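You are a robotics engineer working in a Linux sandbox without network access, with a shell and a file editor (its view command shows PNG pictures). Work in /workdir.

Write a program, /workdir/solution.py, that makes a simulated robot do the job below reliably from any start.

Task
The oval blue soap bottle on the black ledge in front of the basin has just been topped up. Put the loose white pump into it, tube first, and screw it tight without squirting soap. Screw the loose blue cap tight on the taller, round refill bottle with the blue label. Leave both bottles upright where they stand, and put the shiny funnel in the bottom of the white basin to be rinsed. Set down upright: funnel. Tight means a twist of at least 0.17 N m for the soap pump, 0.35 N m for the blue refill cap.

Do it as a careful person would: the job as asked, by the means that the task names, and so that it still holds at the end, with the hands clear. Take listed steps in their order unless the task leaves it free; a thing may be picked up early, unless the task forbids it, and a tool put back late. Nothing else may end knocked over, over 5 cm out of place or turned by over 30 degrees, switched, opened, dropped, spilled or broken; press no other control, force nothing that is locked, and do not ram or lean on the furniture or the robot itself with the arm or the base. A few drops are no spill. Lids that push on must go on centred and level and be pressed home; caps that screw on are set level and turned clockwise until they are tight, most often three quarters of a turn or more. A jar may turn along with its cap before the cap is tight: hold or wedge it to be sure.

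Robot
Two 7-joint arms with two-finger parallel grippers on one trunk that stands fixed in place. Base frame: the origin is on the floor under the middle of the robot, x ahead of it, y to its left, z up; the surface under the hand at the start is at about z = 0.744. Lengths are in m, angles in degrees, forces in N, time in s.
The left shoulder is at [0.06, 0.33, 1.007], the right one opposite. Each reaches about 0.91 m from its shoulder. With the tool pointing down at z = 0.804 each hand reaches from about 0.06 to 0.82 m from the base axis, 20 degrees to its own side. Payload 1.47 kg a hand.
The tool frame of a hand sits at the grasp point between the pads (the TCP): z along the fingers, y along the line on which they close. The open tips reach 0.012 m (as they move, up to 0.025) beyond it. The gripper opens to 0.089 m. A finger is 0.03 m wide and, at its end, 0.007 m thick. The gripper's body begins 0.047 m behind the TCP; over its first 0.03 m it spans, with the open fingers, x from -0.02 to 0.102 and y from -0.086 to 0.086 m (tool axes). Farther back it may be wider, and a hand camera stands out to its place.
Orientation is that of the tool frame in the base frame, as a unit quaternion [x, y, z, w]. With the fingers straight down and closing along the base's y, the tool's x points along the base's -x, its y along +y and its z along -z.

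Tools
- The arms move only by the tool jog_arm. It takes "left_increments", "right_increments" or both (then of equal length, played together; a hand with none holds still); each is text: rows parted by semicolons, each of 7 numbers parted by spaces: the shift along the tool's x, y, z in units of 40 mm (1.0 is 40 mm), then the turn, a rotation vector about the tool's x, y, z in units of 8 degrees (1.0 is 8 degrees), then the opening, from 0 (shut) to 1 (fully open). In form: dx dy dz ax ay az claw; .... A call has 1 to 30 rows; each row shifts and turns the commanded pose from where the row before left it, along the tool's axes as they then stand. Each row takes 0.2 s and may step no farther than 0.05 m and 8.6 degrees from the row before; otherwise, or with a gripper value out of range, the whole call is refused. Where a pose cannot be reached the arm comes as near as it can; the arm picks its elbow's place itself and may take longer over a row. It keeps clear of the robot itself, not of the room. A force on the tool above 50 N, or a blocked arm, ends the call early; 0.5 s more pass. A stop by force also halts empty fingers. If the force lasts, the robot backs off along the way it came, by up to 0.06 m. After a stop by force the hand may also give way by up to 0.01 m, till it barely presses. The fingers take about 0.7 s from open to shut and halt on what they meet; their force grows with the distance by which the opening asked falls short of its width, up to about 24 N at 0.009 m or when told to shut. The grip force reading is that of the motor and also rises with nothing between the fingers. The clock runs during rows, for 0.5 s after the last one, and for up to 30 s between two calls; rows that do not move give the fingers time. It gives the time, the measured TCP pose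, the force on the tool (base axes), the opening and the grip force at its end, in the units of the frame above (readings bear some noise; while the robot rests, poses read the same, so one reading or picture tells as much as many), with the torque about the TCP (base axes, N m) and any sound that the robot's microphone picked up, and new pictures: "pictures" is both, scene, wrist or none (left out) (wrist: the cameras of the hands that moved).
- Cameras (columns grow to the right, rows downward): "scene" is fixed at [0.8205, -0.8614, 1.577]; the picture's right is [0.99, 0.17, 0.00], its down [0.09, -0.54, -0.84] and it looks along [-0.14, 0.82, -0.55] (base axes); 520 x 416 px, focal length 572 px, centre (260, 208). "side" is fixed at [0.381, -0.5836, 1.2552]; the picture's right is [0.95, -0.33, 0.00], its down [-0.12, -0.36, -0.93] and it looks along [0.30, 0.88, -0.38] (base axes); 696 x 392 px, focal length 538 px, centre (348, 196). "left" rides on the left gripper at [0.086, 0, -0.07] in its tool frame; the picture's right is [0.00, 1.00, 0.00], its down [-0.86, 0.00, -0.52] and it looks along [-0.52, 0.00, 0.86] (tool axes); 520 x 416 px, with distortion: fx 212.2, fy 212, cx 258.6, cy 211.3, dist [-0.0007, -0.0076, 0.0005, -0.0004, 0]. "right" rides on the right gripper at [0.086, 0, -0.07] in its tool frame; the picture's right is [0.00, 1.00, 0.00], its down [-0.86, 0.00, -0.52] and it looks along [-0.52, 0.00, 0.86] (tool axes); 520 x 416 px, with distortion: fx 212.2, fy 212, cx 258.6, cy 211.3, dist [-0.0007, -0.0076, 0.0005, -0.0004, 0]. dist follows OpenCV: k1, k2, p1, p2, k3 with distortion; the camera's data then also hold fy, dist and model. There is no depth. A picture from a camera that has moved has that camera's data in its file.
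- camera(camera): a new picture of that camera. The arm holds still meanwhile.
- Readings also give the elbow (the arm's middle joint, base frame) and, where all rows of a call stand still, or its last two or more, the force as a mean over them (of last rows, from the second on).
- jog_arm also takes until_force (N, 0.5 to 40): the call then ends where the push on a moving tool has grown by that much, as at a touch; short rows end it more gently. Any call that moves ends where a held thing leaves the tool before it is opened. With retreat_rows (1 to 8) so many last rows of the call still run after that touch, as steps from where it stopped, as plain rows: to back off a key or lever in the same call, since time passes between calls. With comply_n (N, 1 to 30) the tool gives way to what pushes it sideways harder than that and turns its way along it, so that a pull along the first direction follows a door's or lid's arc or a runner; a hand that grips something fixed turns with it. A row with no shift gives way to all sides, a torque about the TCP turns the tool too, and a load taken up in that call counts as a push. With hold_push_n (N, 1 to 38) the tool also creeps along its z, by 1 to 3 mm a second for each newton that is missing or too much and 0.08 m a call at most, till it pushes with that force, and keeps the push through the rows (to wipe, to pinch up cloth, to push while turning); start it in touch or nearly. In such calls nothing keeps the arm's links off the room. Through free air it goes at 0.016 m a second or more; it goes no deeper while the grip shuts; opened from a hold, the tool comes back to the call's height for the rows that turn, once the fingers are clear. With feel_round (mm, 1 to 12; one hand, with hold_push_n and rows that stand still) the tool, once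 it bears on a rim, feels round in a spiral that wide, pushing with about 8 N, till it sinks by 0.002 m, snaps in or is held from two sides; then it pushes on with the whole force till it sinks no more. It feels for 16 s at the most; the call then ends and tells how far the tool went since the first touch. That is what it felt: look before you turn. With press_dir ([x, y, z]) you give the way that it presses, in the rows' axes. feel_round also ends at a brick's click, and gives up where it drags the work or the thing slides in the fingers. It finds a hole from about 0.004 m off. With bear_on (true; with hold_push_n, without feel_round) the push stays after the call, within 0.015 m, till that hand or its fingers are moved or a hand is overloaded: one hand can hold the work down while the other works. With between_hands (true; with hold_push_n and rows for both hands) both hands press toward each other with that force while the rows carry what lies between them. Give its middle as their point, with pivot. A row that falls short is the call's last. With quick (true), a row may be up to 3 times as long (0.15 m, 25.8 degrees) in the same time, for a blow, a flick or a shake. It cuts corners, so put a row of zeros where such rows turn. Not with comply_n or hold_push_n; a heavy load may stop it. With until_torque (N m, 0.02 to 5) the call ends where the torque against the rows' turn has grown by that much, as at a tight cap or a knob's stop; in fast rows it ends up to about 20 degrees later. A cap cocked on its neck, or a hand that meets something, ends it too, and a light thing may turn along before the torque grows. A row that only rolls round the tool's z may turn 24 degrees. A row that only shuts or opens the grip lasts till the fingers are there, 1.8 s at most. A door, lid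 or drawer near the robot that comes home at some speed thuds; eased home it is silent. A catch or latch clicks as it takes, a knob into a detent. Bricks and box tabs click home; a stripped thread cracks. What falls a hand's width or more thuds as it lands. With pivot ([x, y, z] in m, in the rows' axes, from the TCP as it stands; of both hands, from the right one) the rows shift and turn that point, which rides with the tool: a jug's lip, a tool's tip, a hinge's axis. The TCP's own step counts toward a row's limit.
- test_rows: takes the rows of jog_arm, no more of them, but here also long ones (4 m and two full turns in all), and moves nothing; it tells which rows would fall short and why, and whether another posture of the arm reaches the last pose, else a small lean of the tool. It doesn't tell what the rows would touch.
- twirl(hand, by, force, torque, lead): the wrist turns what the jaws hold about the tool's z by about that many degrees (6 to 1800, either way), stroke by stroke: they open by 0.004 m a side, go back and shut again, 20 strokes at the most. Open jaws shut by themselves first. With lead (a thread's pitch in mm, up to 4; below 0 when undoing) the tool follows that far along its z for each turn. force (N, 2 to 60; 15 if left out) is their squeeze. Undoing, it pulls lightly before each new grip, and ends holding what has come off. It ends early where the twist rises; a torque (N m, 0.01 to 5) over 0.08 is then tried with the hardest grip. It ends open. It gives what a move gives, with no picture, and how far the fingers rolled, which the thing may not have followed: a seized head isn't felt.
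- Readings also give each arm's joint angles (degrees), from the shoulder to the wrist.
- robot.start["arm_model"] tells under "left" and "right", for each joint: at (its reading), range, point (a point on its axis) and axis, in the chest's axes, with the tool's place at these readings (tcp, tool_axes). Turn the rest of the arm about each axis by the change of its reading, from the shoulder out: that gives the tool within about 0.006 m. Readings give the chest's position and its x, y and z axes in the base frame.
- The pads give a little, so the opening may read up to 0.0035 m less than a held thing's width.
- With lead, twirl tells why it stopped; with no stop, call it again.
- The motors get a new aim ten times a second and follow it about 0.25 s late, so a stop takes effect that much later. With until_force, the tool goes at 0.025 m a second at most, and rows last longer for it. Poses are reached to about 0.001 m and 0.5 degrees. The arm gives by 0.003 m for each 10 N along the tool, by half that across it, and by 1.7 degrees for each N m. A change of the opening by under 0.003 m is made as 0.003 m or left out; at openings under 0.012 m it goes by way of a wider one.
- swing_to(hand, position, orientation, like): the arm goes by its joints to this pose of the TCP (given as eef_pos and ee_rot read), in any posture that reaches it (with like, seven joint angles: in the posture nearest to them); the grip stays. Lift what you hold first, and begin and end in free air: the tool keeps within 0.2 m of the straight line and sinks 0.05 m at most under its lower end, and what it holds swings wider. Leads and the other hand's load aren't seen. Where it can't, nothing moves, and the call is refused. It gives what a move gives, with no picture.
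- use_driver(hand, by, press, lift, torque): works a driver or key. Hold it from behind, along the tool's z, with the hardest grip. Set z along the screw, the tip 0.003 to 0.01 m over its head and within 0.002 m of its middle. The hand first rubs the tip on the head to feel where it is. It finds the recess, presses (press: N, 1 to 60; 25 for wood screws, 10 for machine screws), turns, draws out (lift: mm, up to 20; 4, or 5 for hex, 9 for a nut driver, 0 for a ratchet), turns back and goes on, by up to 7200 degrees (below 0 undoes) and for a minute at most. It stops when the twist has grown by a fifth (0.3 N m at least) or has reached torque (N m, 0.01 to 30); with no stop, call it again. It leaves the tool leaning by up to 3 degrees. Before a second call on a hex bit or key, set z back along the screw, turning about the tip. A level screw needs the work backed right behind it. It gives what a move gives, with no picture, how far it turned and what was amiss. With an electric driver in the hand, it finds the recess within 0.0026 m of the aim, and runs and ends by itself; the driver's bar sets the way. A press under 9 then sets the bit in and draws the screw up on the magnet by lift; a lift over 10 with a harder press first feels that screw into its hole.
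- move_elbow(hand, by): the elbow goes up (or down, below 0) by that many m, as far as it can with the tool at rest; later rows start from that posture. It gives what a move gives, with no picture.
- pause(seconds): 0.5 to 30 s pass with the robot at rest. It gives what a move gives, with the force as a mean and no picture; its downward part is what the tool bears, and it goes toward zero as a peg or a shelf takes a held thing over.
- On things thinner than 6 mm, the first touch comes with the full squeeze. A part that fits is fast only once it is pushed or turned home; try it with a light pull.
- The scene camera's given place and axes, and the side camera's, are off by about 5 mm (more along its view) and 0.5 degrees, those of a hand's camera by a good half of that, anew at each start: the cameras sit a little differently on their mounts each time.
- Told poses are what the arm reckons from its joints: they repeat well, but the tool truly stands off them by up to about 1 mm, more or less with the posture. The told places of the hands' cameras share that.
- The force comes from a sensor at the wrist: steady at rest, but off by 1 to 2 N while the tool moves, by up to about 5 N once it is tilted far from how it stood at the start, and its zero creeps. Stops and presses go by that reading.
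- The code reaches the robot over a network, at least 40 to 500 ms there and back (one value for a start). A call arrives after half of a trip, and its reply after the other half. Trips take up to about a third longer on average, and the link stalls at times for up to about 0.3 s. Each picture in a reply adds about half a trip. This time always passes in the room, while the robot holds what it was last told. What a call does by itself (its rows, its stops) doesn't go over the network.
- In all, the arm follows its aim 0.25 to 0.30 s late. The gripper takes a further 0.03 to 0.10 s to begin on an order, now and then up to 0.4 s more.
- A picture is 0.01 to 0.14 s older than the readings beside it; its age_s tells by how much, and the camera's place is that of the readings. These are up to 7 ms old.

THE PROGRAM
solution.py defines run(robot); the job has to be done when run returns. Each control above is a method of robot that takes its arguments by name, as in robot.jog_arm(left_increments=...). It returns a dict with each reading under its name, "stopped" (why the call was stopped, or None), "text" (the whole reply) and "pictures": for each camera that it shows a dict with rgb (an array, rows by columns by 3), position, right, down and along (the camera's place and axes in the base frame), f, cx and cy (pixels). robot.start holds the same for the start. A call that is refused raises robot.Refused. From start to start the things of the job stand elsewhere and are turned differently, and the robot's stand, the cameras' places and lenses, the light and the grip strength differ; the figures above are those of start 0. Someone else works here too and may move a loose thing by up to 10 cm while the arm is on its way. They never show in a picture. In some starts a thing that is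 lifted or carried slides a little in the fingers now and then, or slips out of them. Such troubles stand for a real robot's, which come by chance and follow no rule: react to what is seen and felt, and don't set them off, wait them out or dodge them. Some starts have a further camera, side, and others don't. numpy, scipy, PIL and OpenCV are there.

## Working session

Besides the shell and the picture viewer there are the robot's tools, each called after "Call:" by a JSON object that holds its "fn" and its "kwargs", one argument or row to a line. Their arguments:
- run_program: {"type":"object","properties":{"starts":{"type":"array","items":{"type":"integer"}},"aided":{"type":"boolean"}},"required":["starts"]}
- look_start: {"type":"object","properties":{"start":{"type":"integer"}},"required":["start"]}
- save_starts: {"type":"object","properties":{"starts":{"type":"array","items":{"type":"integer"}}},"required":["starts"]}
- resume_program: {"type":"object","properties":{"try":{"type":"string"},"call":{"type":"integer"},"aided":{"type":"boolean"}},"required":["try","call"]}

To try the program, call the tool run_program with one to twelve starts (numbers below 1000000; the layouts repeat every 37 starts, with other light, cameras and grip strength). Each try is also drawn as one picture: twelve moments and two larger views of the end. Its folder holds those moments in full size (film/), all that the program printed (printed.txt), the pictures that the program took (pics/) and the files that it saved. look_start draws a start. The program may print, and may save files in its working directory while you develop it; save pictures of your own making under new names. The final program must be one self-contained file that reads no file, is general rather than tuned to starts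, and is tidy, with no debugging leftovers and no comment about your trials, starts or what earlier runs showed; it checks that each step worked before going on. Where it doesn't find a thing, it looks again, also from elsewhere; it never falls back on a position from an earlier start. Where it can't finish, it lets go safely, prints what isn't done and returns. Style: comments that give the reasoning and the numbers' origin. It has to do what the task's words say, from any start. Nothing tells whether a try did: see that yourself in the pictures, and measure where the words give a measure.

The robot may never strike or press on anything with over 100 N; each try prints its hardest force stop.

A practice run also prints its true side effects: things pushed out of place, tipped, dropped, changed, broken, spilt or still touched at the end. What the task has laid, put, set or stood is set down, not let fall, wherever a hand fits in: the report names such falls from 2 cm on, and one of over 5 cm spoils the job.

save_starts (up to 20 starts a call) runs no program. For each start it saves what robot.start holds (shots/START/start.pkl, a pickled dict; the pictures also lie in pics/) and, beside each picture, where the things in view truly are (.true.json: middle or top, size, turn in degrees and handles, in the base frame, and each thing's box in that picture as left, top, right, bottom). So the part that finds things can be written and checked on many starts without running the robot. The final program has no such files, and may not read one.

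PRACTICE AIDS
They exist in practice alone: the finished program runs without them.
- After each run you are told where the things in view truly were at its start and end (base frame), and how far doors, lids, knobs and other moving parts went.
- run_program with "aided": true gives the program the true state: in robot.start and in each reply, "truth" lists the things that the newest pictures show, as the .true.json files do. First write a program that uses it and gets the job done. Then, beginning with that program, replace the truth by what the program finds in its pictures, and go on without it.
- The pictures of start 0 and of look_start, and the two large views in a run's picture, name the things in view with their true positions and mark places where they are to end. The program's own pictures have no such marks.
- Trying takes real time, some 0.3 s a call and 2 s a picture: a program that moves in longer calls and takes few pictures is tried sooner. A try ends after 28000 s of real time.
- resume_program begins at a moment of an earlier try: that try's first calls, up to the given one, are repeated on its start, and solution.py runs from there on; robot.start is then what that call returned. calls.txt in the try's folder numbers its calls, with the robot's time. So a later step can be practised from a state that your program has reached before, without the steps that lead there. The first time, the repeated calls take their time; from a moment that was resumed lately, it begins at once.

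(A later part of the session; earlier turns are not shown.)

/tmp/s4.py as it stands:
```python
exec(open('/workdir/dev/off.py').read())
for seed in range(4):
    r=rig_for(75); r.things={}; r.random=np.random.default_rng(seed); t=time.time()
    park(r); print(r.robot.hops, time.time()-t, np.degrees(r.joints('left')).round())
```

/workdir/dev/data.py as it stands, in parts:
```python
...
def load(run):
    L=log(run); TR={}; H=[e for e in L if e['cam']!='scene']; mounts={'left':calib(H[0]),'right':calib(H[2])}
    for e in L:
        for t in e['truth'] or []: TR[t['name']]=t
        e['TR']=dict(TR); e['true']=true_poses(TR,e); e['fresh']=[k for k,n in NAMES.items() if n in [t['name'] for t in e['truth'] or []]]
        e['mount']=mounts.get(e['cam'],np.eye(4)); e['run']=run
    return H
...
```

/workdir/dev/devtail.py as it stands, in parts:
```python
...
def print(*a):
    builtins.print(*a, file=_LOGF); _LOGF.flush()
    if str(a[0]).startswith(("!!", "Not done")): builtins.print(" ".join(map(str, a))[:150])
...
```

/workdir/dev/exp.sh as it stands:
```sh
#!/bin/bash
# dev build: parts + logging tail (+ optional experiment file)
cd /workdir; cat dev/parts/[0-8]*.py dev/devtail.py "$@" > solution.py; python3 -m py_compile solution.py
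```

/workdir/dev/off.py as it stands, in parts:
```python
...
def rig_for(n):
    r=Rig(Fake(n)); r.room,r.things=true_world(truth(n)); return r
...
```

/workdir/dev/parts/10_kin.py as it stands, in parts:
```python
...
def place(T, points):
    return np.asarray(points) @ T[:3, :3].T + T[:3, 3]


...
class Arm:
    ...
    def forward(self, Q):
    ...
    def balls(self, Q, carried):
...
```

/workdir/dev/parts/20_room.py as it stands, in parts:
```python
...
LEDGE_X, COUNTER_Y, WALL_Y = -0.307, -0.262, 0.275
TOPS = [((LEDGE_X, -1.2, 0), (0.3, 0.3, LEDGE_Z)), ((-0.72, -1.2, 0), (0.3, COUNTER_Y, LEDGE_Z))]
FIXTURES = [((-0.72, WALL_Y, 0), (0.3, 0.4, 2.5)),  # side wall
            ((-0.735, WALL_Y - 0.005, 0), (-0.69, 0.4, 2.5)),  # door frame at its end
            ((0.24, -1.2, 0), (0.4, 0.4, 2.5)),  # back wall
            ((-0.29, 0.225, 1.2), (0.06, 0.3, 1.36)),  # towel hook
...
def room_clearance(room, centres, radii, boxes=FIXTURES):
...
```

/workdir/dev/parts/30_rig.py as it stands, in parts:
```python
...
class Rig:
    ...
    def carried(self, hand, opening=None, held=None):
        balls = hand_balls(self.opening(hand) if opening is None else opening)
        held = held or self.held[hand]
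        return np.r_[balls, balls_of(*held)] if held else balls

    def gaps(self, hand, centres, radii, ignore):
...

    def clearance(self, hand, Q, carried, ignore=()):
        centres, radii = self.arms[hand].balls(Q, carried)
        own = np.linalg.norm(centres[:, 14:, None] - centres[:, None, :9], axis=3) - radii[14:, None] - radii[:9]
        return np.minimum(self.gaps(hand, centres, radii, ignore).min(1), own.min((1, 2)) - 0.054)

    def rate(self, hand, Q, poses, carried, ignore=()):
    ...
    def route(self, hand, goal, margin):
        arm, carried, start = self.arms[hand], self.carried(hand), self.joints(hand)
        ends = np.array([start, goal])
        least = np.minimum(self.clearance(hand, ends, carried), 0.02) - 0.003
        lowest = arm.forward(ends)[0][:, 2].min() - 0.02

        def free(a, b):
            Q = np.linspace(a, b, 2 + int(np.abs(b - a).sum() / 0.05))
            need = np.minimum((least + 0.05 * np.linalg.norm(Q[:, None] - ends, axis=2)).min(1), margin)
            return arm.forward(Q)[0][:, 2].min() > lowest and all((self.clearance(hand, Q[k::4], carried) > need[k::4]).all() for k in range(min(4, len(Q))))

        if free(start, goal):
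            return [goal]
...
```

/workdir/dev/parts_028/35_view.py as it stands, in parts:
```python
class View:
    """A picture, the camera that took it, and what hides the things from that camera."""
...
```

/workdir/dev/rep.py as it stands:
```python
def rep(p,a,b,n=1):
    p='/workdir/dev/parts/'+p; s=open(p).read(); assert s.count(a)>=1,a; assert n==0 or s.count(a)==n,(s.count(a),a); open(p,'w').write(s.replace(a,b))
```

Call:
{"fn": "run_program", "kwargs": {
  "starts": [75,85,86,87,88,89,90,91,92,93,111,112],
  "aided": true
}}

```text
start 75: the program ran to its end; ended at 443 s after 211 calls; force stops 1, the hardest at 66 N; side effects: none; picture: runs/041_start75/film.png
truly, at the start (base frame, m): blue soap bottle middle [0.566, 0.207, 0.805], turned -96.0 degrees; soap refill bottle middle [0.569, 0.032, 0.83], turned -165.0 degrees; funnel middle [0.593, 0.433, 0.783], turned 72.0 degrees; basin top [0.816, 0.22, 0.78], turned -90.0 degrees; soap pump head middle [0.554, 0.089, 0.755], slid to -0.0 (shut 0.0, open 0.011); soap pump middle [0.588, 0.165, 0.758], turned -19.0 degrees; spare pump head middle [0.571, -0.401, 0.895], slid to -0.0 (shut 0.0, open 0.011)
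truly, at the end (base frame, m): blue soap bottle middle [0.567, 0.205, 0.805], turned -96.0 degrees; soap refill bottle middle [0.57, 0.032, 0.83], turned -166.0 degrees; funnel middle [0.791, 0.148, 0.82], turned 28.0 degrees; basin top [0.816, 0.22, 0.78], turned -90.0 degrees; spare pump head middle [0.571, -0.401, 0.895], slid to -0.0 (shut 0.0, open 0.011); soap pump head middle [0.566, 0.214, 0.895], slid to -0.0 (shut 0.0, open 0.011); spare pump middle [0.58, -0.4, 0.813], turned -82.0 degrees; soap pump middle [0.567, 0.205, 0.813], turned -175.0 degrees
truly, parts that move: soap pump head slides from 0 (shut) to 11 (open) mm: -0 at the start, -0 to -0 on the way, -0 at the end; spare pump head slides from 0 (shut) to 11 (open) mm: -0 at the start, -0 to -0 on the way, -0 at the end; tap knob turns from 0 (shut) to 90 (open) degrees: 0 at the start, 0 to 0 on the way, 0 at the end
!! #4 survey stopped (left hand): the force on the tool passed its limit at 66 N (the readings are from after the stop); the commanded pose is now the

start 85: the program ran to its end; ended at 389 s after 205 calls; force stops 0; side effects: none; picture: runs/041_start85/film.png
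truly, at the start (base frame, m): blue soap bottle middle [0.516, 0.207, 0.805], turned -96.0 degrees; soap refill bottle middle [0.51, -0.02, 0.83], turned -180.0 degrees; funnel middle [0.508, 0.425, 0.783], turned -131.0 degrees; basin top [0.766, 0.22, 0.78], turned -90.0 degrees; soap pump head middle [0.504, 0.09, 0.755], slid to -0.0 (shut 0.0, open 0.011); soap pump middle [0.538, 0.165, 0.758], turned -19.0 degrees; blue refill cap middle [0.5, 0.29, 0.753], turned -90.0 degrees; spare pump head middle [0.522, -0.401, 0.895], slid to -0.0 (shut 0.0, open 0.011)
truly, at the end (base frame, m): blue soap bottle middle [0.518, 0.206, 0.805], turned -96.0 degrees; soap refill bottle middle [0.51, -0.019, 0.83], turned -180.0 degrees; funnel middle [0.732, 0.148, 0.821], turned 174.0 degrees; basin top [0.766, 0.22, 0.78], turned -90.0 degrees; spare pump head middle [0.522, -0.401, 0.895], slid to -0.0 (shut 0.0, open 0.011); soap pump head middle [0.517, 0.215, 0.895], slid to -0.0 (shut 0.0, open 0.011); spare pump middle [0.53, -0.4, 0.813], turned -82.0 degrees; blue refill cap middle [0.51, -0.019, 0.91], turned -179.0 degrees; soap pump middle [0.518, 0.206, 0.813], turned -176.0 degrees; clear spare bottle middle [0.53, -0.4, 0.805], turned -82.0 degrees
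truly, parts that move: soap pump head slides from 0 (shut) to 11 (open) mm: -0 at the start, -0 to -0 on the way, -0 at the end; spare pump head slides from 0 (shut) to 11 (open) mm: -0 at the start, -0 to -0 on the way, -0 at the end; tap knob turns from 0 (shut) to 90 (open) degrees: 0 at the start, 0 to 0 on the way, 0 at the end

start 86: the program ran to its end; ended at 435 s after 237 calls; force stops 0; side effects: none; picture: runs/041_start86/film.png
truly, at the start (base frame, m): blue soap bottle middle [0.666, 0.157, 0.805], turned -96.0 degrees; soap refill bottle middle [0.675, -0.077, 0.83], turned 61.0 degrees; funnel middle [0.681, 0.398, 0.783], turned -36.0 degrees; basin top [0.916, 0.17, 0.78], turned -90.0 degrees; soap pump head middle [0.654, 0.039, 0.755], slid to -0.0 (shut 0.0, open 0.011)
truly, at the end (base frame, m): blue soap bottle middle [0.668, 0.157, 0.805], turned -96.0 degrees; soap refill bottle middle [0.676, -0.08, 0.83], turned 61.0 degrees; funnel middle [0.888, 0.24, 0.82], turned -126.0 degrees; basin top [0.916, 0.17, 0.78], turned -90.0 degrees; spare pump head middle [0.671, -0.451, 0.895], slid to -0.0 (shut 0.0, open 0.011)
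truly, parts that move: soap pump head slides from 0 (shut) to 11 (open) mm: -0 at the start, -0 to -0 on the way, -0 at the end; spare pump head slides from 0 (shut) to 11 (open) mm: -0 at the start, -0 to -0 on the way, -0 at the end; tap knob turns from 0 (shut) to 90 (open) degrees: 0 at the start, 0 to 0 on the way, 0 at the end

start 87: the program ran to its end; ended at 452 s after 237 calls; force stops 0; side effects: none; picture: runs/041_start87/film.png
truly, at the start (base frame, m): blue soap bottle middle [0.666, 0.157, 0.805], turned -96.0 degrees; soap refill bottle middle [0.682, -0.067, 0.83], turned -173.0 degrees; funnel middle [0.672, 0.362, 0.783], turned -73.0 degrees; basin top [0.916, 0.17, 0.78], turned -90.0 degrees; blue refill cap middle [0.65, 0.24, 0.753], turned -90.0 degrees; soap pump head middle [0.654, 0.039, 0.755], slid to -0.0 (shut 0.0, open 0.011)
truly, at the end (base frame, m): blue soap bottle middle [0.667, 0.154, 0.805], turned -93.0 degrees; soap refill bottle middle [0.682, -0.066, 0.83], turned -173.0 degrees; funnel middle [0.883, 0.092, 0.821], turned -134.0 degrees; basin top [0.916, 0.17, 0.78], turned -90.0 degrees; spare pump head middle [0.671, -0.451, 0.895], slid to -0.0 (shut 0.0, open 0.011)
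truly, parts that move: soap pump head slides from 0 (shut) to 11 (open) mm: -0 at the start, -0 to -0 on the way, -0 at the end; spare pump head slides from 0 (shut) to 11 (open) mm: -0 at the start, -0 to -0 on the way, -0 at the end; tap knob turns from 0 (shut) to 90 (open) degrees: 0 at the start, 0 to 0 on the way, 0 at the end

start 88: the program ran to its end; ended at 438 s after 231 calls; force stops 0; side effects: none; picture: runs/041_start88/film.png
truly, at the start (base frame, m): blue soap bottle middle [0.516, 0.257, 0.805], turned -96.0 degrees; soap refill bottle middle [0.546, 0.03, 0.83], turned 161.0 degrees; funnel middle [0.504, 0.449, 0.783], turned -36.0 degrees; basin top [0.766, 0.27, 0.78], turned -90.0 degrees; blue refill cap middle [0.5, 0.34, 0.753], turned -90.0 degrees; soap pump head middle [0.504, 0.139, 0.755], slid to -0.0 (shut 0.0, open 0.011); soap pump middle [0.538, 0.215, 0.758], turned -19.0 degrees; spare pump head middle [0.521, -0.351, 0.895], slid to -0.0 (shut 0.0, open 0.011)
truly, at the end (base frame, m): blue soap bottle middle [0.518, 0.256, 0.805], turned -99.0 degrees; soap refill bottle middle [0.545, 0.031, 0.83], turned 162.0 degrees; funnel middle [0.744, 0.19, 0.821], turned -82.0 degrees; basin top [0.766, 0.27, 0.78], turned -90.0 degrees; spare pump head middle [0.521, -0.351, 0.895], slid to -0.0 (shut 0.0, open 0.011); soap pump head middle [0.513, 0.264, 0.895], slid to -0.0 (shut 0.0, open 0.011); spare pump middle [0.53, -0.35, 0.813], turned -82.0 degrees; soap pump middle [0.518, 0.256, 0.813], turned -150.0 degrees; clear spare bottle middle [0.53, -0.35, 0.805], turned -82.0 degrees; blue refill cap middle [0.545, 0.031, 0.91], turned -156.0 degrees
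truly, parts that move: soap pump head slides from 0 (shut) to 11 (open) mm: -0 at the start, -0 to -0 on the way, -0 at the end; spare pump head slides from 0 (shut) to 11 (open) mm: -0 at the start, -0 to -0 on the way, -0 at the end; tap knob turns from 0 (shut) to 90 (open) degrees: 0 at the start, 0 to 0 on the way, 0 at the end

start 89: the program ran to its end; ended at 403 s after 203 calls; force stops 0; side effects: none; picture: runs/041_start89/film.png
truly, at the start (base frame, m): blue soap bottle middle [0.566, 0.207, 0.805], turned -96.0 degrees; soap refill bottle middle [0.595, 0.01, 0.83], turned -146.0 degrees; funnel middle [0.619, 0.44, 0.783], turned -136.0 degrees; basin top [0.816, 0.22, 0.78], turned -90.0 degrees; blue refill cap middle [0.55, 0.29, 0.753], turned -90.0 degrees; soap pump middle [0.588, 0.165, 0.758], turned -19.0 degrees; soap pump head middle [0.554, 0.089, 0.755], slid to -0.0 (shut 0.0, open 0.011)
truly, at the end (base frame, m): blue soap bottle middle [0.568, 0.206, 0.805], turned -96.0 degrees; soap refill bottle middle [0.595, 0.01, 0.83], turned -146.0 degrees; funnel middle [0.781, 0.151, 0.821], turned 149.0 degrees; basin top [0.816, 0.22, 0.78], turned -90.0 degrees; spare pump head middle [0.571, -0.401, 0.895], slid to -0.0 (shut 0.0, open 0.011); soap pump head middle [0.565, 0.214, 0.895], slid to -0.0 (shut 0.0, open 0.011); spare pump middle [0.58, -0.4, 0.813], turned -82.0 degrees; soap pump middle [0.568, 0.206, 0.813], turned -159.0 degrees
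truly, parts that move: soap pump head slides from 0 (shut) to 11 (open) mm: -0 at the start, -0 to -0 on the way, -0 at the end; spare pump head slides from 0 (shut) to 11 (open) mm: -0 at the start, -0 to -0 on the way, -0 at the end; tap knob turns from 0 (shut) to 90 (open) degrees: 0 at the start, 0 to 0 on the way, 0 at the end

start 90: the program ran to its end; ended at 427 s after 212 calls; force stops 0; side effects: none; picture: runs/041_start90/film.png
truly, at the start (base frame, m): blue soap bottle middle [0.516, 0.207, 0.805], turned -96.0 degrees; soap refill bottle middle [0.522, -0.037, 0.83], turned -40.0 degrees; funnel middle [0.591, 0.458, 0.783], turned -33.0 degrees; basin top [0.766, 0.22, 0.78], turned -90.0 degrees; blue refill cap middle [0.5, 0.29, 0.753], turned -90.0 degrees; soap pump head middle [0.504, 0.089, 0.755], slid to -0.0 (shut 0.0, open 0.011); soap pump middle [0.538, 0.165, 0.758], turned -19.0 degrees
truly, at the end (base frame, m): blue soap bottle middle [0.518, 0.207, 0.805], turned -96.0 degrees; soap refill bottle middle [0.523, -0.038, 0.83], turned -40.0 degrees; funnel middle [0.78, 0.142, 0.82], turned -47.0 degrees; basin top [0.766, 0.22, 0.78], turned -90.0 degrees; spare pump head middle [0.521, -0.401, 0.895], slid to -0.0 (shut 0.0, open 0.011); soap pump head middle [0.513, 0.214, 0.895], slid to -0.0 (shut 0.0, open 0.011); spare pump middle [0.53, -0.4, 0.813], turned -82.0 degrees; blue refill cap middle [0.523, -0.038, 0.91], turned -176.0 degrees; soap pump middle [0.518, 0.207, 0.813], turned -146.0 degrees; clear spare bottle middle [0.53, -0.4, 0.805], turned -82.0 degrees
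truly, parts that move: soap pump head slides from 0 (shut) to 11 (open) mm: -0 at the start, -0 to -0 on the way, -0 at the end; spare pump head slides from 0 (shut) to 11 (open) mm: -0 at the start, -0 to -0 on the way, -0 at the end; tap knob turns from 0 (shut) to 90 (open) degrees: 0 at the start, 0 to 0 on the way, 0 at the end

start 91: the program ran to its end; ended at 455 s after 239 calls; force stops 0; side effects: none; picture: runs/041_start91/film.png
truly, at the start (base frame, m): blue soap bottle middle [0.516, 0.207, 0.805], turned -96.0 degrees; soap refill bottle middle [0.519, -0.032, 0.83], turned -3.0 degrees; funnel middle [0.548, 0.378, 0.783], turned 158.0 degrees; basin top [0.766, 0.22, 0.78], turned -90.0 degrees; blue refill cap middle [0.5, 0.29, 0.753], turned -90.0 degrees; soap pump head middle [0.504, 0.089, 0.755], slid to -0.0 (shut 0.0, open 0.011); soap pump middle [0.538, 0.165, 0.758], turned -19.0 degrees; spare pump head middle [0.521, -0.401, 0.895], slid to -0.0 (shut 0.0, open 0.011); spare pump middle [0.53, -0.4, 0.813], turned -82.0 degrees
truly, at the end (base frame, m): blue soap bottle middle [0.513, 0.207, 0.805], turned -94.0 degrees; soap refill bottle middle [0.519, -0.032, 0.83], turned -3.0 degrees; funnel middle [0.73, 0.297, 0.821], turned 155.0 degrees; basin top [0.766, 0.22, 0.78], turned -90.0 degrees; spare pump head middle [0.521, -0.401, 0.895], slid to -0.0 (shut 0.0, open 0.011); soap pump head middle [0.509, 0.214, 0.895], slid to -0.0 (shut 0.0, open 0.011); spare pump middle [0.53, -0.4, 0.813], turned -82.0 degrees; blue refill cap middle [0.519, -0.032, 0.91], turned -173.0 degrees; soap pump middle [0.513, 0.207, 0.813], turned -148.0 degrees; clear spare bottle middle [0.53, -0.4,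 0.805], turned -82.0 degrees
truly, parts that move: soap pump head slides from 0 (shut) to 11 (open) mm: -0 at the start, -0 to -0 on the way, -0 at the end; spare pump head slides from 0 (shut) to 11 (open) mm: -0 at the start, -0 to -0 on the way, -0 at the end; tap knob turns from 0 (shut) to 90 (open) degrees: 0 at the start, 0 to 0 on the way, 0 at the end
!! #188 rinse_funnel the funnel is not where it was

start 92: the program ran to its end; ended at 382 s after 208 calls; force stops 0; side effects: none; picture: runs/041_start92/film.png
truly, at the start (base frame, m): blue soap bottle middle [0.516, 0.207, 0.805], turned -96.0 degrees; soap refill bottle middle [0.512, -0.014, 0.83], turned 72.0 degrees; funnel middle [0.499, 0.448, 0.783], turned 45.0 degrees; basin top [0.766, 0.22, 0.78], turned -90.0 degrees; soap pump head middle [0.504, 0.089, 0.755], slid to -0.0 (shut 0.0, open 0.011); soap pump middle [0.538, 0.165, 0.758], turned -19.0 degrees; blue refill cap middle [0.5, 0.29, 0.753], turned -90.0 degrees; tap knob middle [0.869, 0.216, 1.034], turned to 0.0 degrees (shut 0.0, open 90.0); spare pump middle [0.53, -0.4, 0.813], turned -82.0 degrees
truly, at the end (base frame, m): blue soap bottle middle [0.516, 0.211, 0.805], turned -90.0 degrees; soap refill bottle middle [0.512, -0.015, 0.83], turned 73.0 degrees; funnel middle [0.748, 0.291, 0.82], turned -15.0 degrees; basin top [0.766, 0.22, 0.78], turned -90.0 degrees; spare pump head middle [0.521, -0.401, 0.895], slid to -0.0 (shut 0.0, open 0.011); soap pump head middle [0.513, 0.219, 0.895], slid to -0.0 (shut 0.0, open 0.011); spare pump middle [0.53, -0.4, 0.813], turned -82.0 degrees; soap pump middle [0.516, 0.211, 0.813], turned -160.0 degrees; blue refill cap middle [0.512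, -0.015, 0.91], turned -127.0 degrees; clear spare bottle middle [0.53, -0.4, 0.805], turned -82.0 degrees
truly, parts that move: soap pump head slides from 0 (shut) to 11 (open) mm: -0 at the start, -0 to -0 on the way, -0 at the end; tap knob turns from 0 (shut) to 90 (open) degrees: 0 at the start, 0 to 0 on the way, 0 at the end; spare pump head slides from 0 (shut) to 11 (open) mm: -0 at the start, -0 to -0 on the way, -0 at the end

start 93: the program ran to its end; ended at 459 s after 212 calls; force stops 0; side effects: none; picture: runs/041_start93/film.png
truly, at the start (base frame, m): blue soap bottle middle [0.516, 0.257, 0.805], turned -96.0 degrees; soap refill bottle middle [0.523, 0.084, 0.83], turned 32.0 degrees; funnel middle [0.503, 0.431, 0.783], turned 9.0 degrees; basin top [0.766, 0.27, 0.78], turned -90.0 degrees; blue refill cap middle [0.5, 0.34, 0.753], turned -90.0 degrees; soap pump head middle [0.504, 0.139, 0.755], slid to -0.0 (shut 0.0, open 0.011); soap pump middle [0.538, 0.215, 0.758], turned -19.0 degrees; spare pump head middle [0.521, -0.351, 0.895], slid to -0.0 (shut 0.0, open 0.011); spare pump middle [0.53, -0.35, 0.813], turned -82.0 degrees; tap knob middle [0.869, 0.266, 1.034], turned to 0.0 degrees (shut 0.0, open 90.0)
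truly, at the end (base frame, m): blue soap bottle middle [0.516, 0.256, 0.805], turned -94.0 degrees; soap refill bottle middle [0.523, 0.084, 0.83], turned 31.0 degrees; funnel middle [0.748, 0.336, 0.819], turned -110.0 degrees; basin top [0.766, 0.27, 0.78], turned -90.0 degrees; spare pump head middle [0.521, -0.351, 0.895], slid to -0.0 (shut 0.0, open 0.011); soap pump head middle [0.516, 0.264, 0.895], slid to -0.0 (shut 0.0, open 0.011); spare pump middle [0.53, -0.35, 0.813], turned -82.0 degrees; blue refill cap middle [0.523, 0.084, 0.91], turned -68.0 degrees; soap pump middle [0.516, 0.256, 0.813], turned -177.0 degrees; clear spare bottle middle [0.53, -0.35, 0.805], turned -82.0 degrees
truly, parts that move: soap pump head slides from 0 (shut) to 11 (open) mm: -0 at the start, -0 to -0 on the way, -0 at the end; spare pump head slides from 0 (shut) to 11 (open) mm: -0 at the start, -0 to -0 on the way, -0 at the end; tap knob turns from 0 (shut) to 90 (open) degrees: 0 at the start, 0 to 0 on the way, 0 at the end; lotion pump head slides from 0 (shut) to 11 (open) mm: -0 at the start, -0 to -0 on the way, -0 at the end

start 111: the program ran to its end; ended at 451 s after 226 calls; force stops 0; side effects: none; picture: runs/041_start111/film.png
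truly, at the start (base frame, m): blue soap bottle middle [0.666, 0.157, 0.805], turned -96.0 degrees; soap refill bottle middle [0.656, -0.031, 0.83], turned 98.0 degrees; funnel middle [0.718, 0.34, 0.783], turned -15.0 degrees; basin top [0.916, 0.17, 0.78], turned -90.0 degrees; blue refill cap middle [0.65, 0.24, 0.753], turned -90.0 degrees; soap pump middle [0.688, 0.115, 0.758], turned -19.0 degrees
truly, at the end (base frame, m): blue soap bottle middle [0.661, 0.157, 0.805], turned -96.0 degrees; soap refill bottle middle [0.656, -0.03, 0.83], turned 99.0 degrees; funnel middle [0.891, 0.091, 0.821], turned -76.0 degrees; basin top [0.916, 0.17, 0.78], turned -90.0 degrees; spare pump head middle [0.671, -0.451, 0.895], slid to -0.0 (shut 0.0, open 0.011)
truly, parts that move: spare pump head slides from 0 (shut) to 11 (open) mm: -0 at the start, -0 to -0 on the way, -0 at the end; tap knob turns from 0 (shut) to 90 (open) degrees: 0 at the start, 0 to 0 on the way, 0 at the end; soap pump head slides from 0 (shut) to 11 (open) mm: -0 at the start, -0 to -0 on the way, -0 at the end

start 112: the program ran to its end; ended at 365 s after 213 calls; force stops 0; side effects: none; picture: runs/041_start112/film.png
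truly, at the start (base frame, m): blue soap bottle middle [0.566, 0.207, 0.805], turned -96.0 degrees; soap refill bottle middle [0.569, 0.032, 0.83], turned -165.0 degrees; funnel middle [0.593, 0.433, 0.783], turned 72.0 degrees; basin top [0.816, 0.22, 0.78], turned -90.0 degrees; soap pump head middle [0.554, 0.089, 0.755], slid to -0.0 (shut 0.0, open 0.011); soap pump middle [0.588, 0.165, 0.758], turned -19.0 degrees; blue refill cap middle [0.55, 0.29, 0.753], turned -90.0 degrees
truly, at the end (base frame, m): blue soap bottle middle [0.569, 0.208, 0.805], turned -95.0 degrees; soap refill bottle middle [0.57, 0.032, 0.83], turned -166.0 degrees; funnel middle [0.793, 0.148, 0.82], turned -2.0 degrees; basin top [0.816, 0.22, 0.78], turned -90.0 degrees; spare pump head middle [0.571, -0.401, 0.895], slid to -0.0 (shut 0.0, open 0.011); soap pump head middle [0.568, 0.216, 0.895], slid to -0.0 (shut 0.0, open 0.011); spare pump middle [0.58, -0.4, 0.813], turned -82.0 degrees; soap pump middle [0.569, 0.208, 0.813], turned -173.0 degrees
truly, parts that move: soap pump head slides from 0 (shut) to 11 (open) mm: -0 at the start, -0 to -0 on the way, -0 at the end; spare pump head slides from 0 (shut) to 11 (open) mm: -0 at the start, -0 to -0 on the way, -0 at the end; tap knob turns from 0 (shut) to 90 (open) degrees: 0 at the start, 0 to 0 on the way, 0 at the end
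```

```bash
cd /workdir && head -30 runs/041_start75/log.txt | cut -c1-420; python3 dev/summ.py runs/041* | grep -v "check_top pump weak" | cut -c1-220; ls runs/041_start75/pics | head; ls shots/75/pics
```

```text
== survey cpu 1
   find_basin basin 0.60/842 0.60/842    [0.8164 0.2245]
#1 8.2 swing_to left  [-0.0651, 0.9763, 1.3723] q [-144, 10, 47, 71, 7, 43, 112] dq 6 F [0.4, 0.3, 0.2] M [-0.01, 0.02, 0.0] w 0.0887 0.0  
#2 10.2 swing_to left  [-0.0242, 0.8629, 1.3278] q [-138, 6, 28, 64, 29, 87, 68] dq 2 F [-0.1, 0.6, 0.2] M [-0.07, 0.0, -0.07] w 0.0887 0.0  
#3 12.2 swing_to left  [0.0596, 0.6825, 1.3727] q [-143, 2, 22, 55, 51, 131, 24] dq 14 F [1.0, 15.8, 2.5] M [-0.62, -0.02, 0.43] w 0.0887 0.6  
#4 13.7 swing_to left  [0.0551, 0.6783, 1.3762] q [-142, 0, 22, 53, 46, 129, 28] dq 34 F [2.7, 8.2, -2.5] M [-0.3, 0.13, 0.19] w 0.0887 0.0 stopped (left hand): the force on the tool passed its limit at 66 N (the readings are from after the stop); the commanded pose is now the measured one ['stopped (left hand): the force on the tool passed its limit at 66 N (the readings are from after the stop); the commanded pose 
!! #4 survey stopped (left hand): the force on the tool passed its limit at 66 N (the readings are from after the stop); the commanded pose is now the measured one
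#5 snap scene 
== let_go cpu 6
== survey cpu 6
#6 16.9 swing_to left  [-0.0574, 0.537, 1.4309] q [-124, -32, -17, 77, 35, 111, 27] dq 5 F [-0.2, 0.3, 0.3] M [-0.02, 0.0, -0.05] w 0.0887 0.0  
#7 19.2 swing_to left  [0.0078, 0.439, 1.4369] q [-124, -36, -18, 65, 32, 130, 20] dq 5 F [0.0, 0.0, 0.2] M [-0.01, 0.0, -0.04] w 0.0887 0.0  
#8 21.0 swing_to left  [0.2419, 0.3802, 1.447] q [-145, -35, -9, 34, 70, 154, 31] dq 7 F [0.0, 0.4, 0.0] M [-0.04, 0.01, -0.01] w 0.0887 0.1  
#9 22.8 swing_to left  [0.2522, 0.3649, 1.435] q [-110, -29, 7, 49, 60, 147, 23] dq 6 F [-0.3, -0.1, -0.1] M [0.0, -0.04, -0.01] w 0.0887 0.1  
#10 24.5 swing_to left  [0.3075, 0.3046, 1.3674] q [-79, -24, 23, 66, 50, 142, 13] dq 6 F [-0.1, -0.1, 0.0] M [0.0, 0.0, 0.03] w 0.0887 0.0  
#11 26.9 swing_to left  [0.2967, 0.1601, 1.2609] q [-52, -21, 43, 82, 41, 138, 1] dq 0 F [-0.3, -0.6, 0.3] M [0.06, -0.03, -0.01] w 0.0887 0.0  
#12 29.3 swing_to left  [0.3498, 0.2724, 1.2276] q [-42, -38, 30, 100, 15, 108, 0] dq 0 F [0.0, 0.1, 0.0] M [-0.01, 0.01, 0.0] w 0.0887 0.0  
#13 33.3 swing_to right  [0.3573, -0.3044, 1.1754] q [4, -30, 0, 110, 0, 100, 0] dq 1 F [-0.3, 0.2, -0.4] M [-0.03, -0.06, 0.0] w 0.0887 0.0  
#14 34.8 jog_arm left  [0.349, 0.2723, 1.2275] q [-42, -38, 30, 100, 15, 108, 0]  F [-0.3, 0.0, -0.1] M [0.01, -0.05, -0.01] w 0.0499 0.1  
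#15 37.8 swing_to left  [0.5314, 0.3415, 1.2707] q [-19, -15, 26, 93, -23, 78, 28] dq 1 F [0.0, 0.3, 0.2] M [-0.03, 0.02, -0.04] w 0.0499 0.0  
#16 40.4 swing_to left  [0.7117, 0.1801, 1.265] q [1, 8, 24, 85, -61, 48, 54] dq 1 F [-0.2, 0.5, 0.3] M [-0.04, 0.03, -0.1] w 0.0499 0.0  
#17 42.8 swing_to left  [0.8196, 0.225, 1.0112] q [-2, 34, 16, 81, -62, 31, 69] dq 0 F [0.0, 0.5, -0.1] M [-0.05, 0.0, -0.08] w 0.0499 0.0  
#18 44.6 jog_arm left  [0.8195, 0.225, 1.0088] q [-1, 35, 16, 81, -62, 30, 69]  F [-0.3, 0.4, 0.2] M [-0.05, 0.0, -0.07] w 0.0499 0.1  
#19 snap left 
   calibrate left 0.73/195 0.73/195    
#20 snap left 
#21 48.3 swing_to left  [0.7293, 0.1341, 1.1964] q [-2, 15, 25, 83, -32, 40, 60] dq 1 F [-0.2, 0.2, 0.0] M [-0.03, -0.01, -0.03] w 0.0499 0.1  
#22 50.0 swing_to left  [0.5561, 0.2963, 1.2442] q [-20, -12, 25, 92, -9, 74, 30] dq 2 F [-0.1, 0.5, 0.0] M [-0.04, -0.02, -0.04] w 0.0499 0.1  
#23 52.6 swing_to left  [0.349, 0.2732, 1.2274] q [-42, -38, 30, 100, 15, 108, 0] dq 0 F [-0.1, 0.1, 0.0] M [-0.01, -0.01, 0.0] w 0.0499 0.0  
#24 54.2 jog_arm right  [0.3578, -0.304, 1.1756] q [4, -30, 0, 110, 0, 100, 0]  F [-0.3, 0.4, 0.0] M [-0.05, -0.04, 0.02] w 0.0499 0.0  
041_start111 pump:2 239 450 539/0.28 cap:101 119 250 380 460/0.57 Fmax 5 cpu 42.
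       #67 refused swing_to left it found no way there; nothing moved
       #68 arm would meet the other arm; short by 0.01 m and 1.0 degrees)']
041_start112 pump:1 259 440 532/0.25 cap:101 219 399 459/0.49 Fmax 6 cpu 31.
041_start75 pump:1 269 537/0.23 cap:101 209 389 449/0.50 Fmax 16 cpu 39.
       !! #4 survey stopped (left hand): the force on the tool passed its limit at 66 N (the readings are from after 
041_start85 pump:1 260 440 533/0.24 cap:101 119 310 448/0.49 Fmax 5 cpu 39.
041_start86 pump:3 289 531/0.23 cap:101 110 190 270 350 429/0.03 447/0.49 Fmax 4 cpu 53.
       check_held pump err [ 1.7  0.8 -2.5] 0.54/147
       check_held funnel weak 0.38/65
041_start87 pump:3 300 532/0.25 cap:101 110 190 270 349 429/-0.06 446/0.49 Fmax 7 cpu 58.
       check_held funnel weak 0.40/60
041_start88 pump:2 289 459 534/0.26 cap:101 119/0.10 309 443/0.50 Fmax 9 cpu 65.
       find refill err [ 0.8 -2.9  0. ] 0.51/249
       confirm funnel err [-4.1 -2.3 -2. ] 0.47/104
041_start89 pump:1 280 469 534/0.27 cap:1 80 300 449/0.49 Fmax 5 cpu 37.
041_start90 pump:1 289 469 531/0.24 cap:101 110 300 463/0.60 Fmax 4 cpu 44.
       confirm funnel weak 0.33/92
041_start91 pump:2 289 469 531/0.24 cap:1 120 420 461/0.49 Fmax 5 cpu 53.
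       confirm funnel weak 0.10/99
       !! #188 rinse_funnel the funnel is not where it was
041_start92 pump:1 269 449 532/0.24 cap:1 239 420 445/0.49 Fmax 6 cpu 46.
       check_held funnel weak 0.41/63
041_start93 pump:2 260 440 538/0.29 cap:101 200 390 443/0.54 Fmax 7 cpu 41.
000_left.json
000_left.png
000_right.json
000_right.png
000_scene.json
000_scene.png
000_side.json
000_side.png
007_scene.json
007_scene.png
000_left.json
000_left.png
000_left.true.json
000_right.json
000_right.png
000_right.true.json
000_scene.json
000_scene.png
000_scene.true.json
000_side.json
000_side.png
000_side.true.json
```

View /workdir/runs/041_start75/film.png

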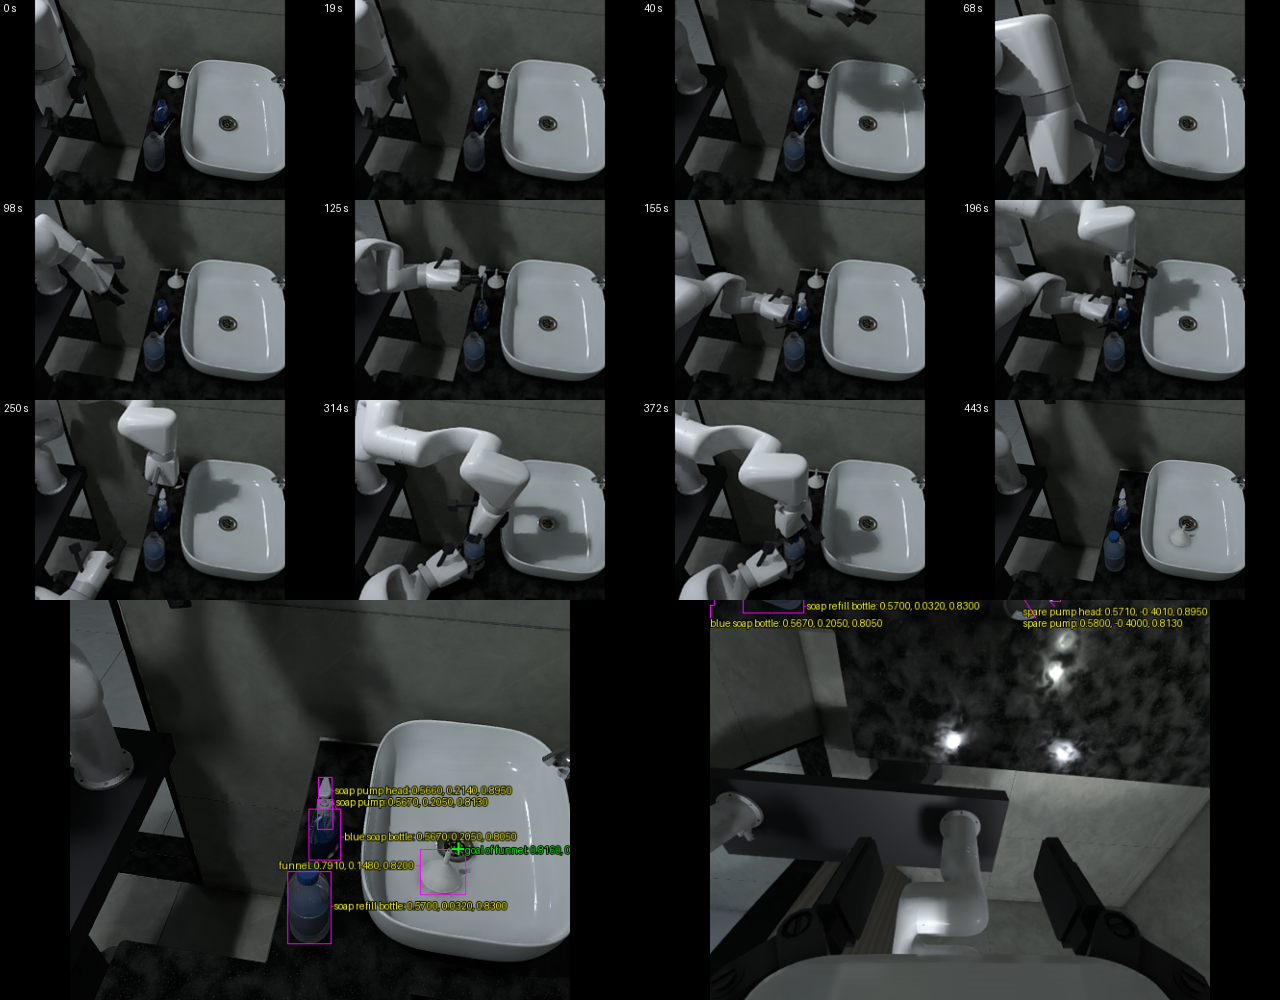

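```bash
cd /workdir && cat > /tmp/s5.py <<'EOF'
exec(open('/workdir/dev/off.py').read())
r=rig_for(75); r.things={}
for q in ([-145,31,85,97,-31,82,124],[-143, 2, 22, 55, 51, 131, 24],[-124, -32, -17, 77, 35, 111, 27]):
    C,R=r.arms['left'].balls(np.radians([q]),r.carried('left')); C=C[0]
    d=room_clearance(r.room,C,R); o=np.argsort(d)[:5]
    print(q); print(np.c_[o,place(np.linalg.inv(r.room),C[o]),R[o],d[o]])
    print(r.arms['left'].forward(np.radians([q]))[1][0])
a=cv2.imread('shots/75/pics/000_left.png'); b=cv2.imread('shots/75/pics/000_side.png')
g=lambda x:(255*(x/255.)**0.5).astype(np.uint8)
cv2.imwrite('/tmp/m.png',np.hstack([g(a),np.pad(g(b),((0,24),(0,0),(0,0)))]))
EOF
python3 /tmp/s5.py | cut -c1-200
```

```text
[-145, 31, 85, 97, -31, 82, 124]
[[10.    -0.748  0.448  1.288  0.066 -0.016]
 [ 9.    -0.79   0.405  1.297  0.061 -0.006]
 [ 3.    -0.765  0.189  1.095  0.071  0.015]
 [11.    -0.69   0.481  1.279  0.061  0.02 ]
 [ 2.    -0.71   0.176  1.007  0.066  0.028]]
[[-1.     0.005 -0.002]
 [ 0.005  1.    -0.011]
 [ 0.002 -0.011 -1.   ]]
[-143, 2, 22, 55, 51, 131, 24]
[[ 2.    -0.708  0.174  1.007  0.066  0.03 ]
 [13.    -0.92   0.369  1.55   0.066  0.03 ]
 [43.    -0.922  0.445  1.558  0.06   0.034]
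 [ 5.    -0.774  0.171  1.298  0.071  0.035]
 [ 3.    -0.723  0.16   1.109  0.071  0.039]]
[[-0.31   0.684  0.66 ]
 [ 0.929  0.365  0.059]
 [-0.201  0.632 -0.749]]
[-124, -32, -17, 77, 35, 111, 27]
[[43.    -0.924  0.152  1.609  0.06   0.032]
 [39.    -0.959  0.307  1.502  0.02   0.037]
 [ 0.    -0.756  0.11   0.867  0.076  0.046]
 [42.    -0.915  0.178  1.581  0.052  0.049]
 [ 2.    -0.69   0.155  1.007  0.066  0.049]]
[[-0.864  0.448  0.229]
 [ 0.474  0.573  0.669]
 [ 0.168  0.687 -0.707]]
```

View /tmp/m.png

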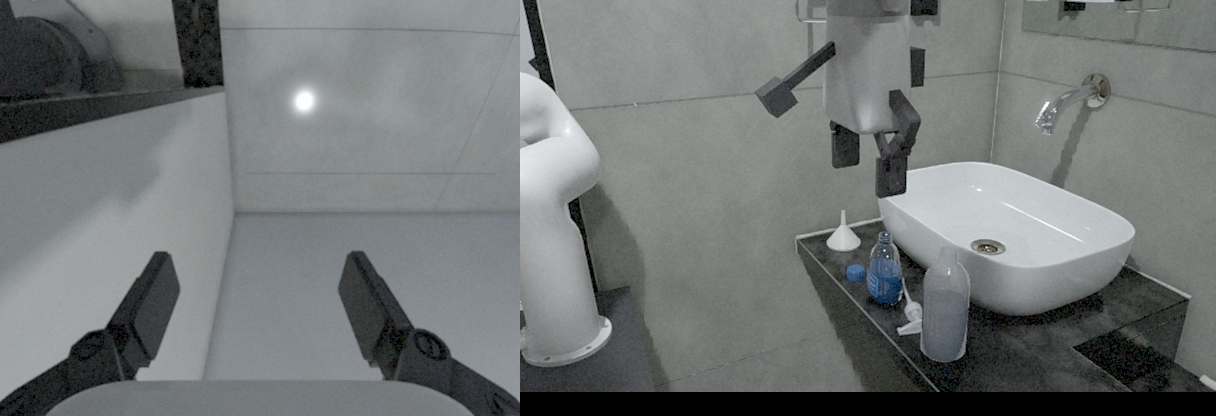

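```bash
cd /workdir && cat > /tmp/s6.py <<'EOF'
exec(open('/workdir/dev/off.py').read())
s=pickle.load(open('shots/75/start.pkl','rb')); v=View(s['pictures']['left'])
def ray(u,w,z=0):
    d=v.camera[:3,:3]@np.r_[(np.array([u,w])-v.centre)/v.focal,1]; o=v.camera[:3,3]
    return o+d*(z-o[2])/d[2]-[.816,.22,0]
print(v.camera[:3,3]-[.816,.22,0])
for p in ((223,90),(233,212),(500,212),(183,88),(222,5),(176,5),(224,30),(500,37)): print(p,ray(*p))
# vertical edges: direction in plan
for p in ((0,141),(100,118),(0,105),(100,98),(210,370)): print(p,ray(*p,z=0.7))
a=cv2.imread('shots/75/pics/000_left.png')[:200,:300]
cv2.imwrite('/tmp/m.png',cv2.resize((255*(a/255.)**0.45).astype(np.uint8),None,fx=3,fy=3,interpolation=cv2.INTER_CUBIC))
print({k:v for k,v in s.items() if 'left' in k})
EOF
python3 /tmp/s6.py | cut -c1-600
```

```text
[-0.734  0.615  1.097]
(223, 90) [-0.704  0.457  0.   ]
(233, 212) [-0.061  0.462  0.   ]
(500, 212) [-0.059  2.081  0.   ]
(183, 88) [-0.712  0.279  0.   ]
(222, 5) [-0.986  0.478  0.   ]
(176, 5) [-0.986  0.302  0.   ]
(224, 30) [-0.912  0.479  0.   ]
(500, 37) [-0.89   1.591  0.   ]
(0, 141) [-0.643  0.144  0.7  ]
(100, 118) [-0.682  0.341  0.7  ]
(0, 105) [-0.702  0.181  0.7  ]
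(100, 98) [-0.712  0.353  0.7  ]
(210, 370) [0.255 0.421 0.7  ]
{'left_eef_pos': [0.1677, 0.835, 1.0271], 'left_ee_rot': [0.0, 1.0, 0.0, 0.0], 'left_contact_force': [0.0, 0.0, 0.0], 'left_wrist_torque': [0.0, 0.0, 0.0], 'left_gripper_width': 0.0887, 'left_grip_force': 0.1, 'left_joint angles': [-145.3, 30.7, 85.1, 96.6, -30.9, 81.8, 123.9], 'left_elbow': [-0.036, 0.4599, 1.257]}
```

View /tmp/m.png

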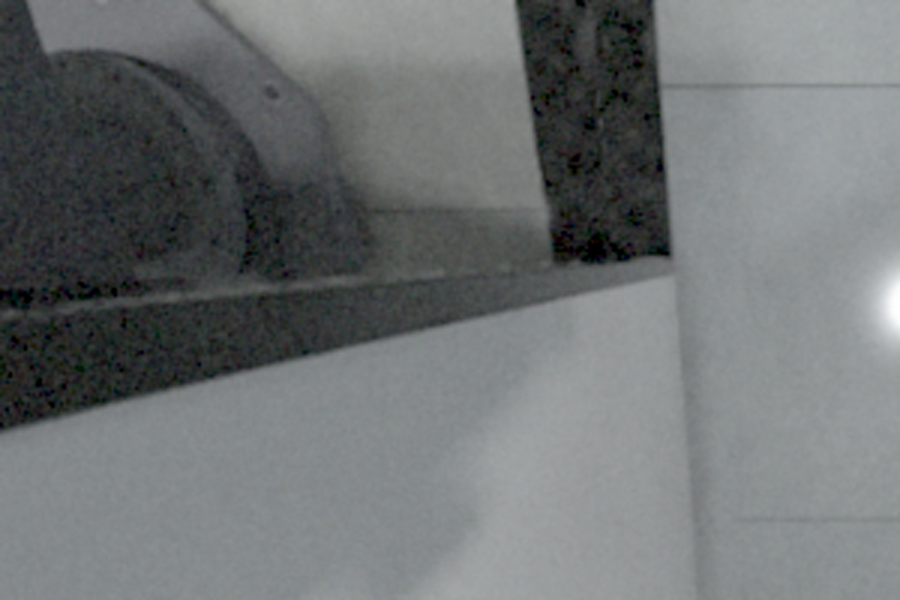

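```bash
cd /workdir && python3 - <<'EOF'
import sys; sys.path.insert(0,'dev')
from rep import rep
rep('20_room.py','''FIXTURES = [((-0.72, WALL_Y, 0), (0.3, 0.4, 2.5)),  # side wall
            ((-0.735, WALL_Y - 0.005, 0), (-0.69, 0.4, 2.5)),  # door frame at its end
            ((0.24, -1.2, 0), (0.4, 0.4, 2.5)),  # back wall''','''FIXTURES = [((-0.72, WALL_Y, 0), (0.3, 0.47, 2.5)),  # side wall
            ((-0.735, WALL_Y - 0.005, 0), (-0.69, 0.47, 2.5)),  # door frame at its end
            ((0.24, -1.2, 0), (0.4, 0.47, 2.5)),  # back wall''')
rep('30_rig.py','''    def clearance(self, hand, Q, carried, ignore=()):
        centres, radii = self.arms[hand].balls(Q, carried)
        own = np.linalg.norm(centres[:, 14:, None] - centres[:, None, :9], axis=3) - radii[14:, None] - radii[:9]
        return np.minimum(self.gaps(hand, centres, radii, ignore).min(1), own.min((1, 2)) - 0.054)
''','''    def arm_gaps(self, hand, Q, carried, ignore=()):
        centres, radii = self.arms[hand].balls(Q, carried)
        own = np.linalg.norm(centres[:, 14:, None] - centres[:, None, :9], axis=3) - radii[14:, None] - radii[:9]
        return np.c_[self.gaps(hand, centres, radii, ignore), own.min((1, 2)) - 0.054]

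    def clearance(self, hand, Q, carried, ignore=()):
        return self.arm_gaps(hand, Q, carried, ignore).min(1)
''')
rep('30_rig.py','''        least = np.minimum(self.clearance(hand, ends, carried), 0.02) - 0.003
''','''        given = np.minimum(self.arm_gaps(hand, ends, carried), 0.02) - 0.003
''')
rep('30_rig.py','''            need = np.minimum((least + 0.05 * np.linalg.norm(Q[:, None] - ends, axis=2)).min(1), margin)
            return arm.forward(Q)[0][:, 2].min() > lowest and all((self.clearance(hand, Q[k::4], carried) > need[k::4]).all() for k in range(min(4, len(Q))))
''','''            need = (given.min(1) + 0.05 * np.linalg.norm(Q[:, None] - ends, axis=2)).min(1, keepdims=True)
            need = np.clip(need, np.minimum(given.min(0), 0), margin)
            return arm.forward(Q)[0][:, 2].min() > lowest and all(
                (self.arm_gaps(hand, Q[k::4], carried) > need[k::4]).all() for k in range(min(4, len(Q))))
''')
EOF
python3 /tmp/s4.py | cut -c1-200; python3 /tmp/s5.py | head -7
```

```text
9 3.396804094314575 [-42. -38.  30. 100.  15. 108.   0.]
13 2.4707870483398438 [-42. -38.  30. 100.  15. 108.   0.]
11 2.300290584564209 [-42. -38.  30. 100.  15. 108.   0.]
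13 1.9956612586975098 [-42. -38.  30. 100.  15. 108.   0.]
[-145, 31, 85, 97, -31, 82, 124]
[[10.    -0.748  0.448  1.288  0.066 -0.053]
 [11.    -0.69   0.481  1.279  0.061 -0.05 ]
 [12.    -0.644  0.521  1.27   0.061 -0.01 ]
 [ 9.    -0.79   0.405  1.297  0.061 -0.006]
 [ 3.    -0.765  0.189  1.095  0.071  0.015]]
[[-1.     0.005 -0.002]
```

```bash
cd /workdir && dev/exp.sh
```

```text
(no output)
```

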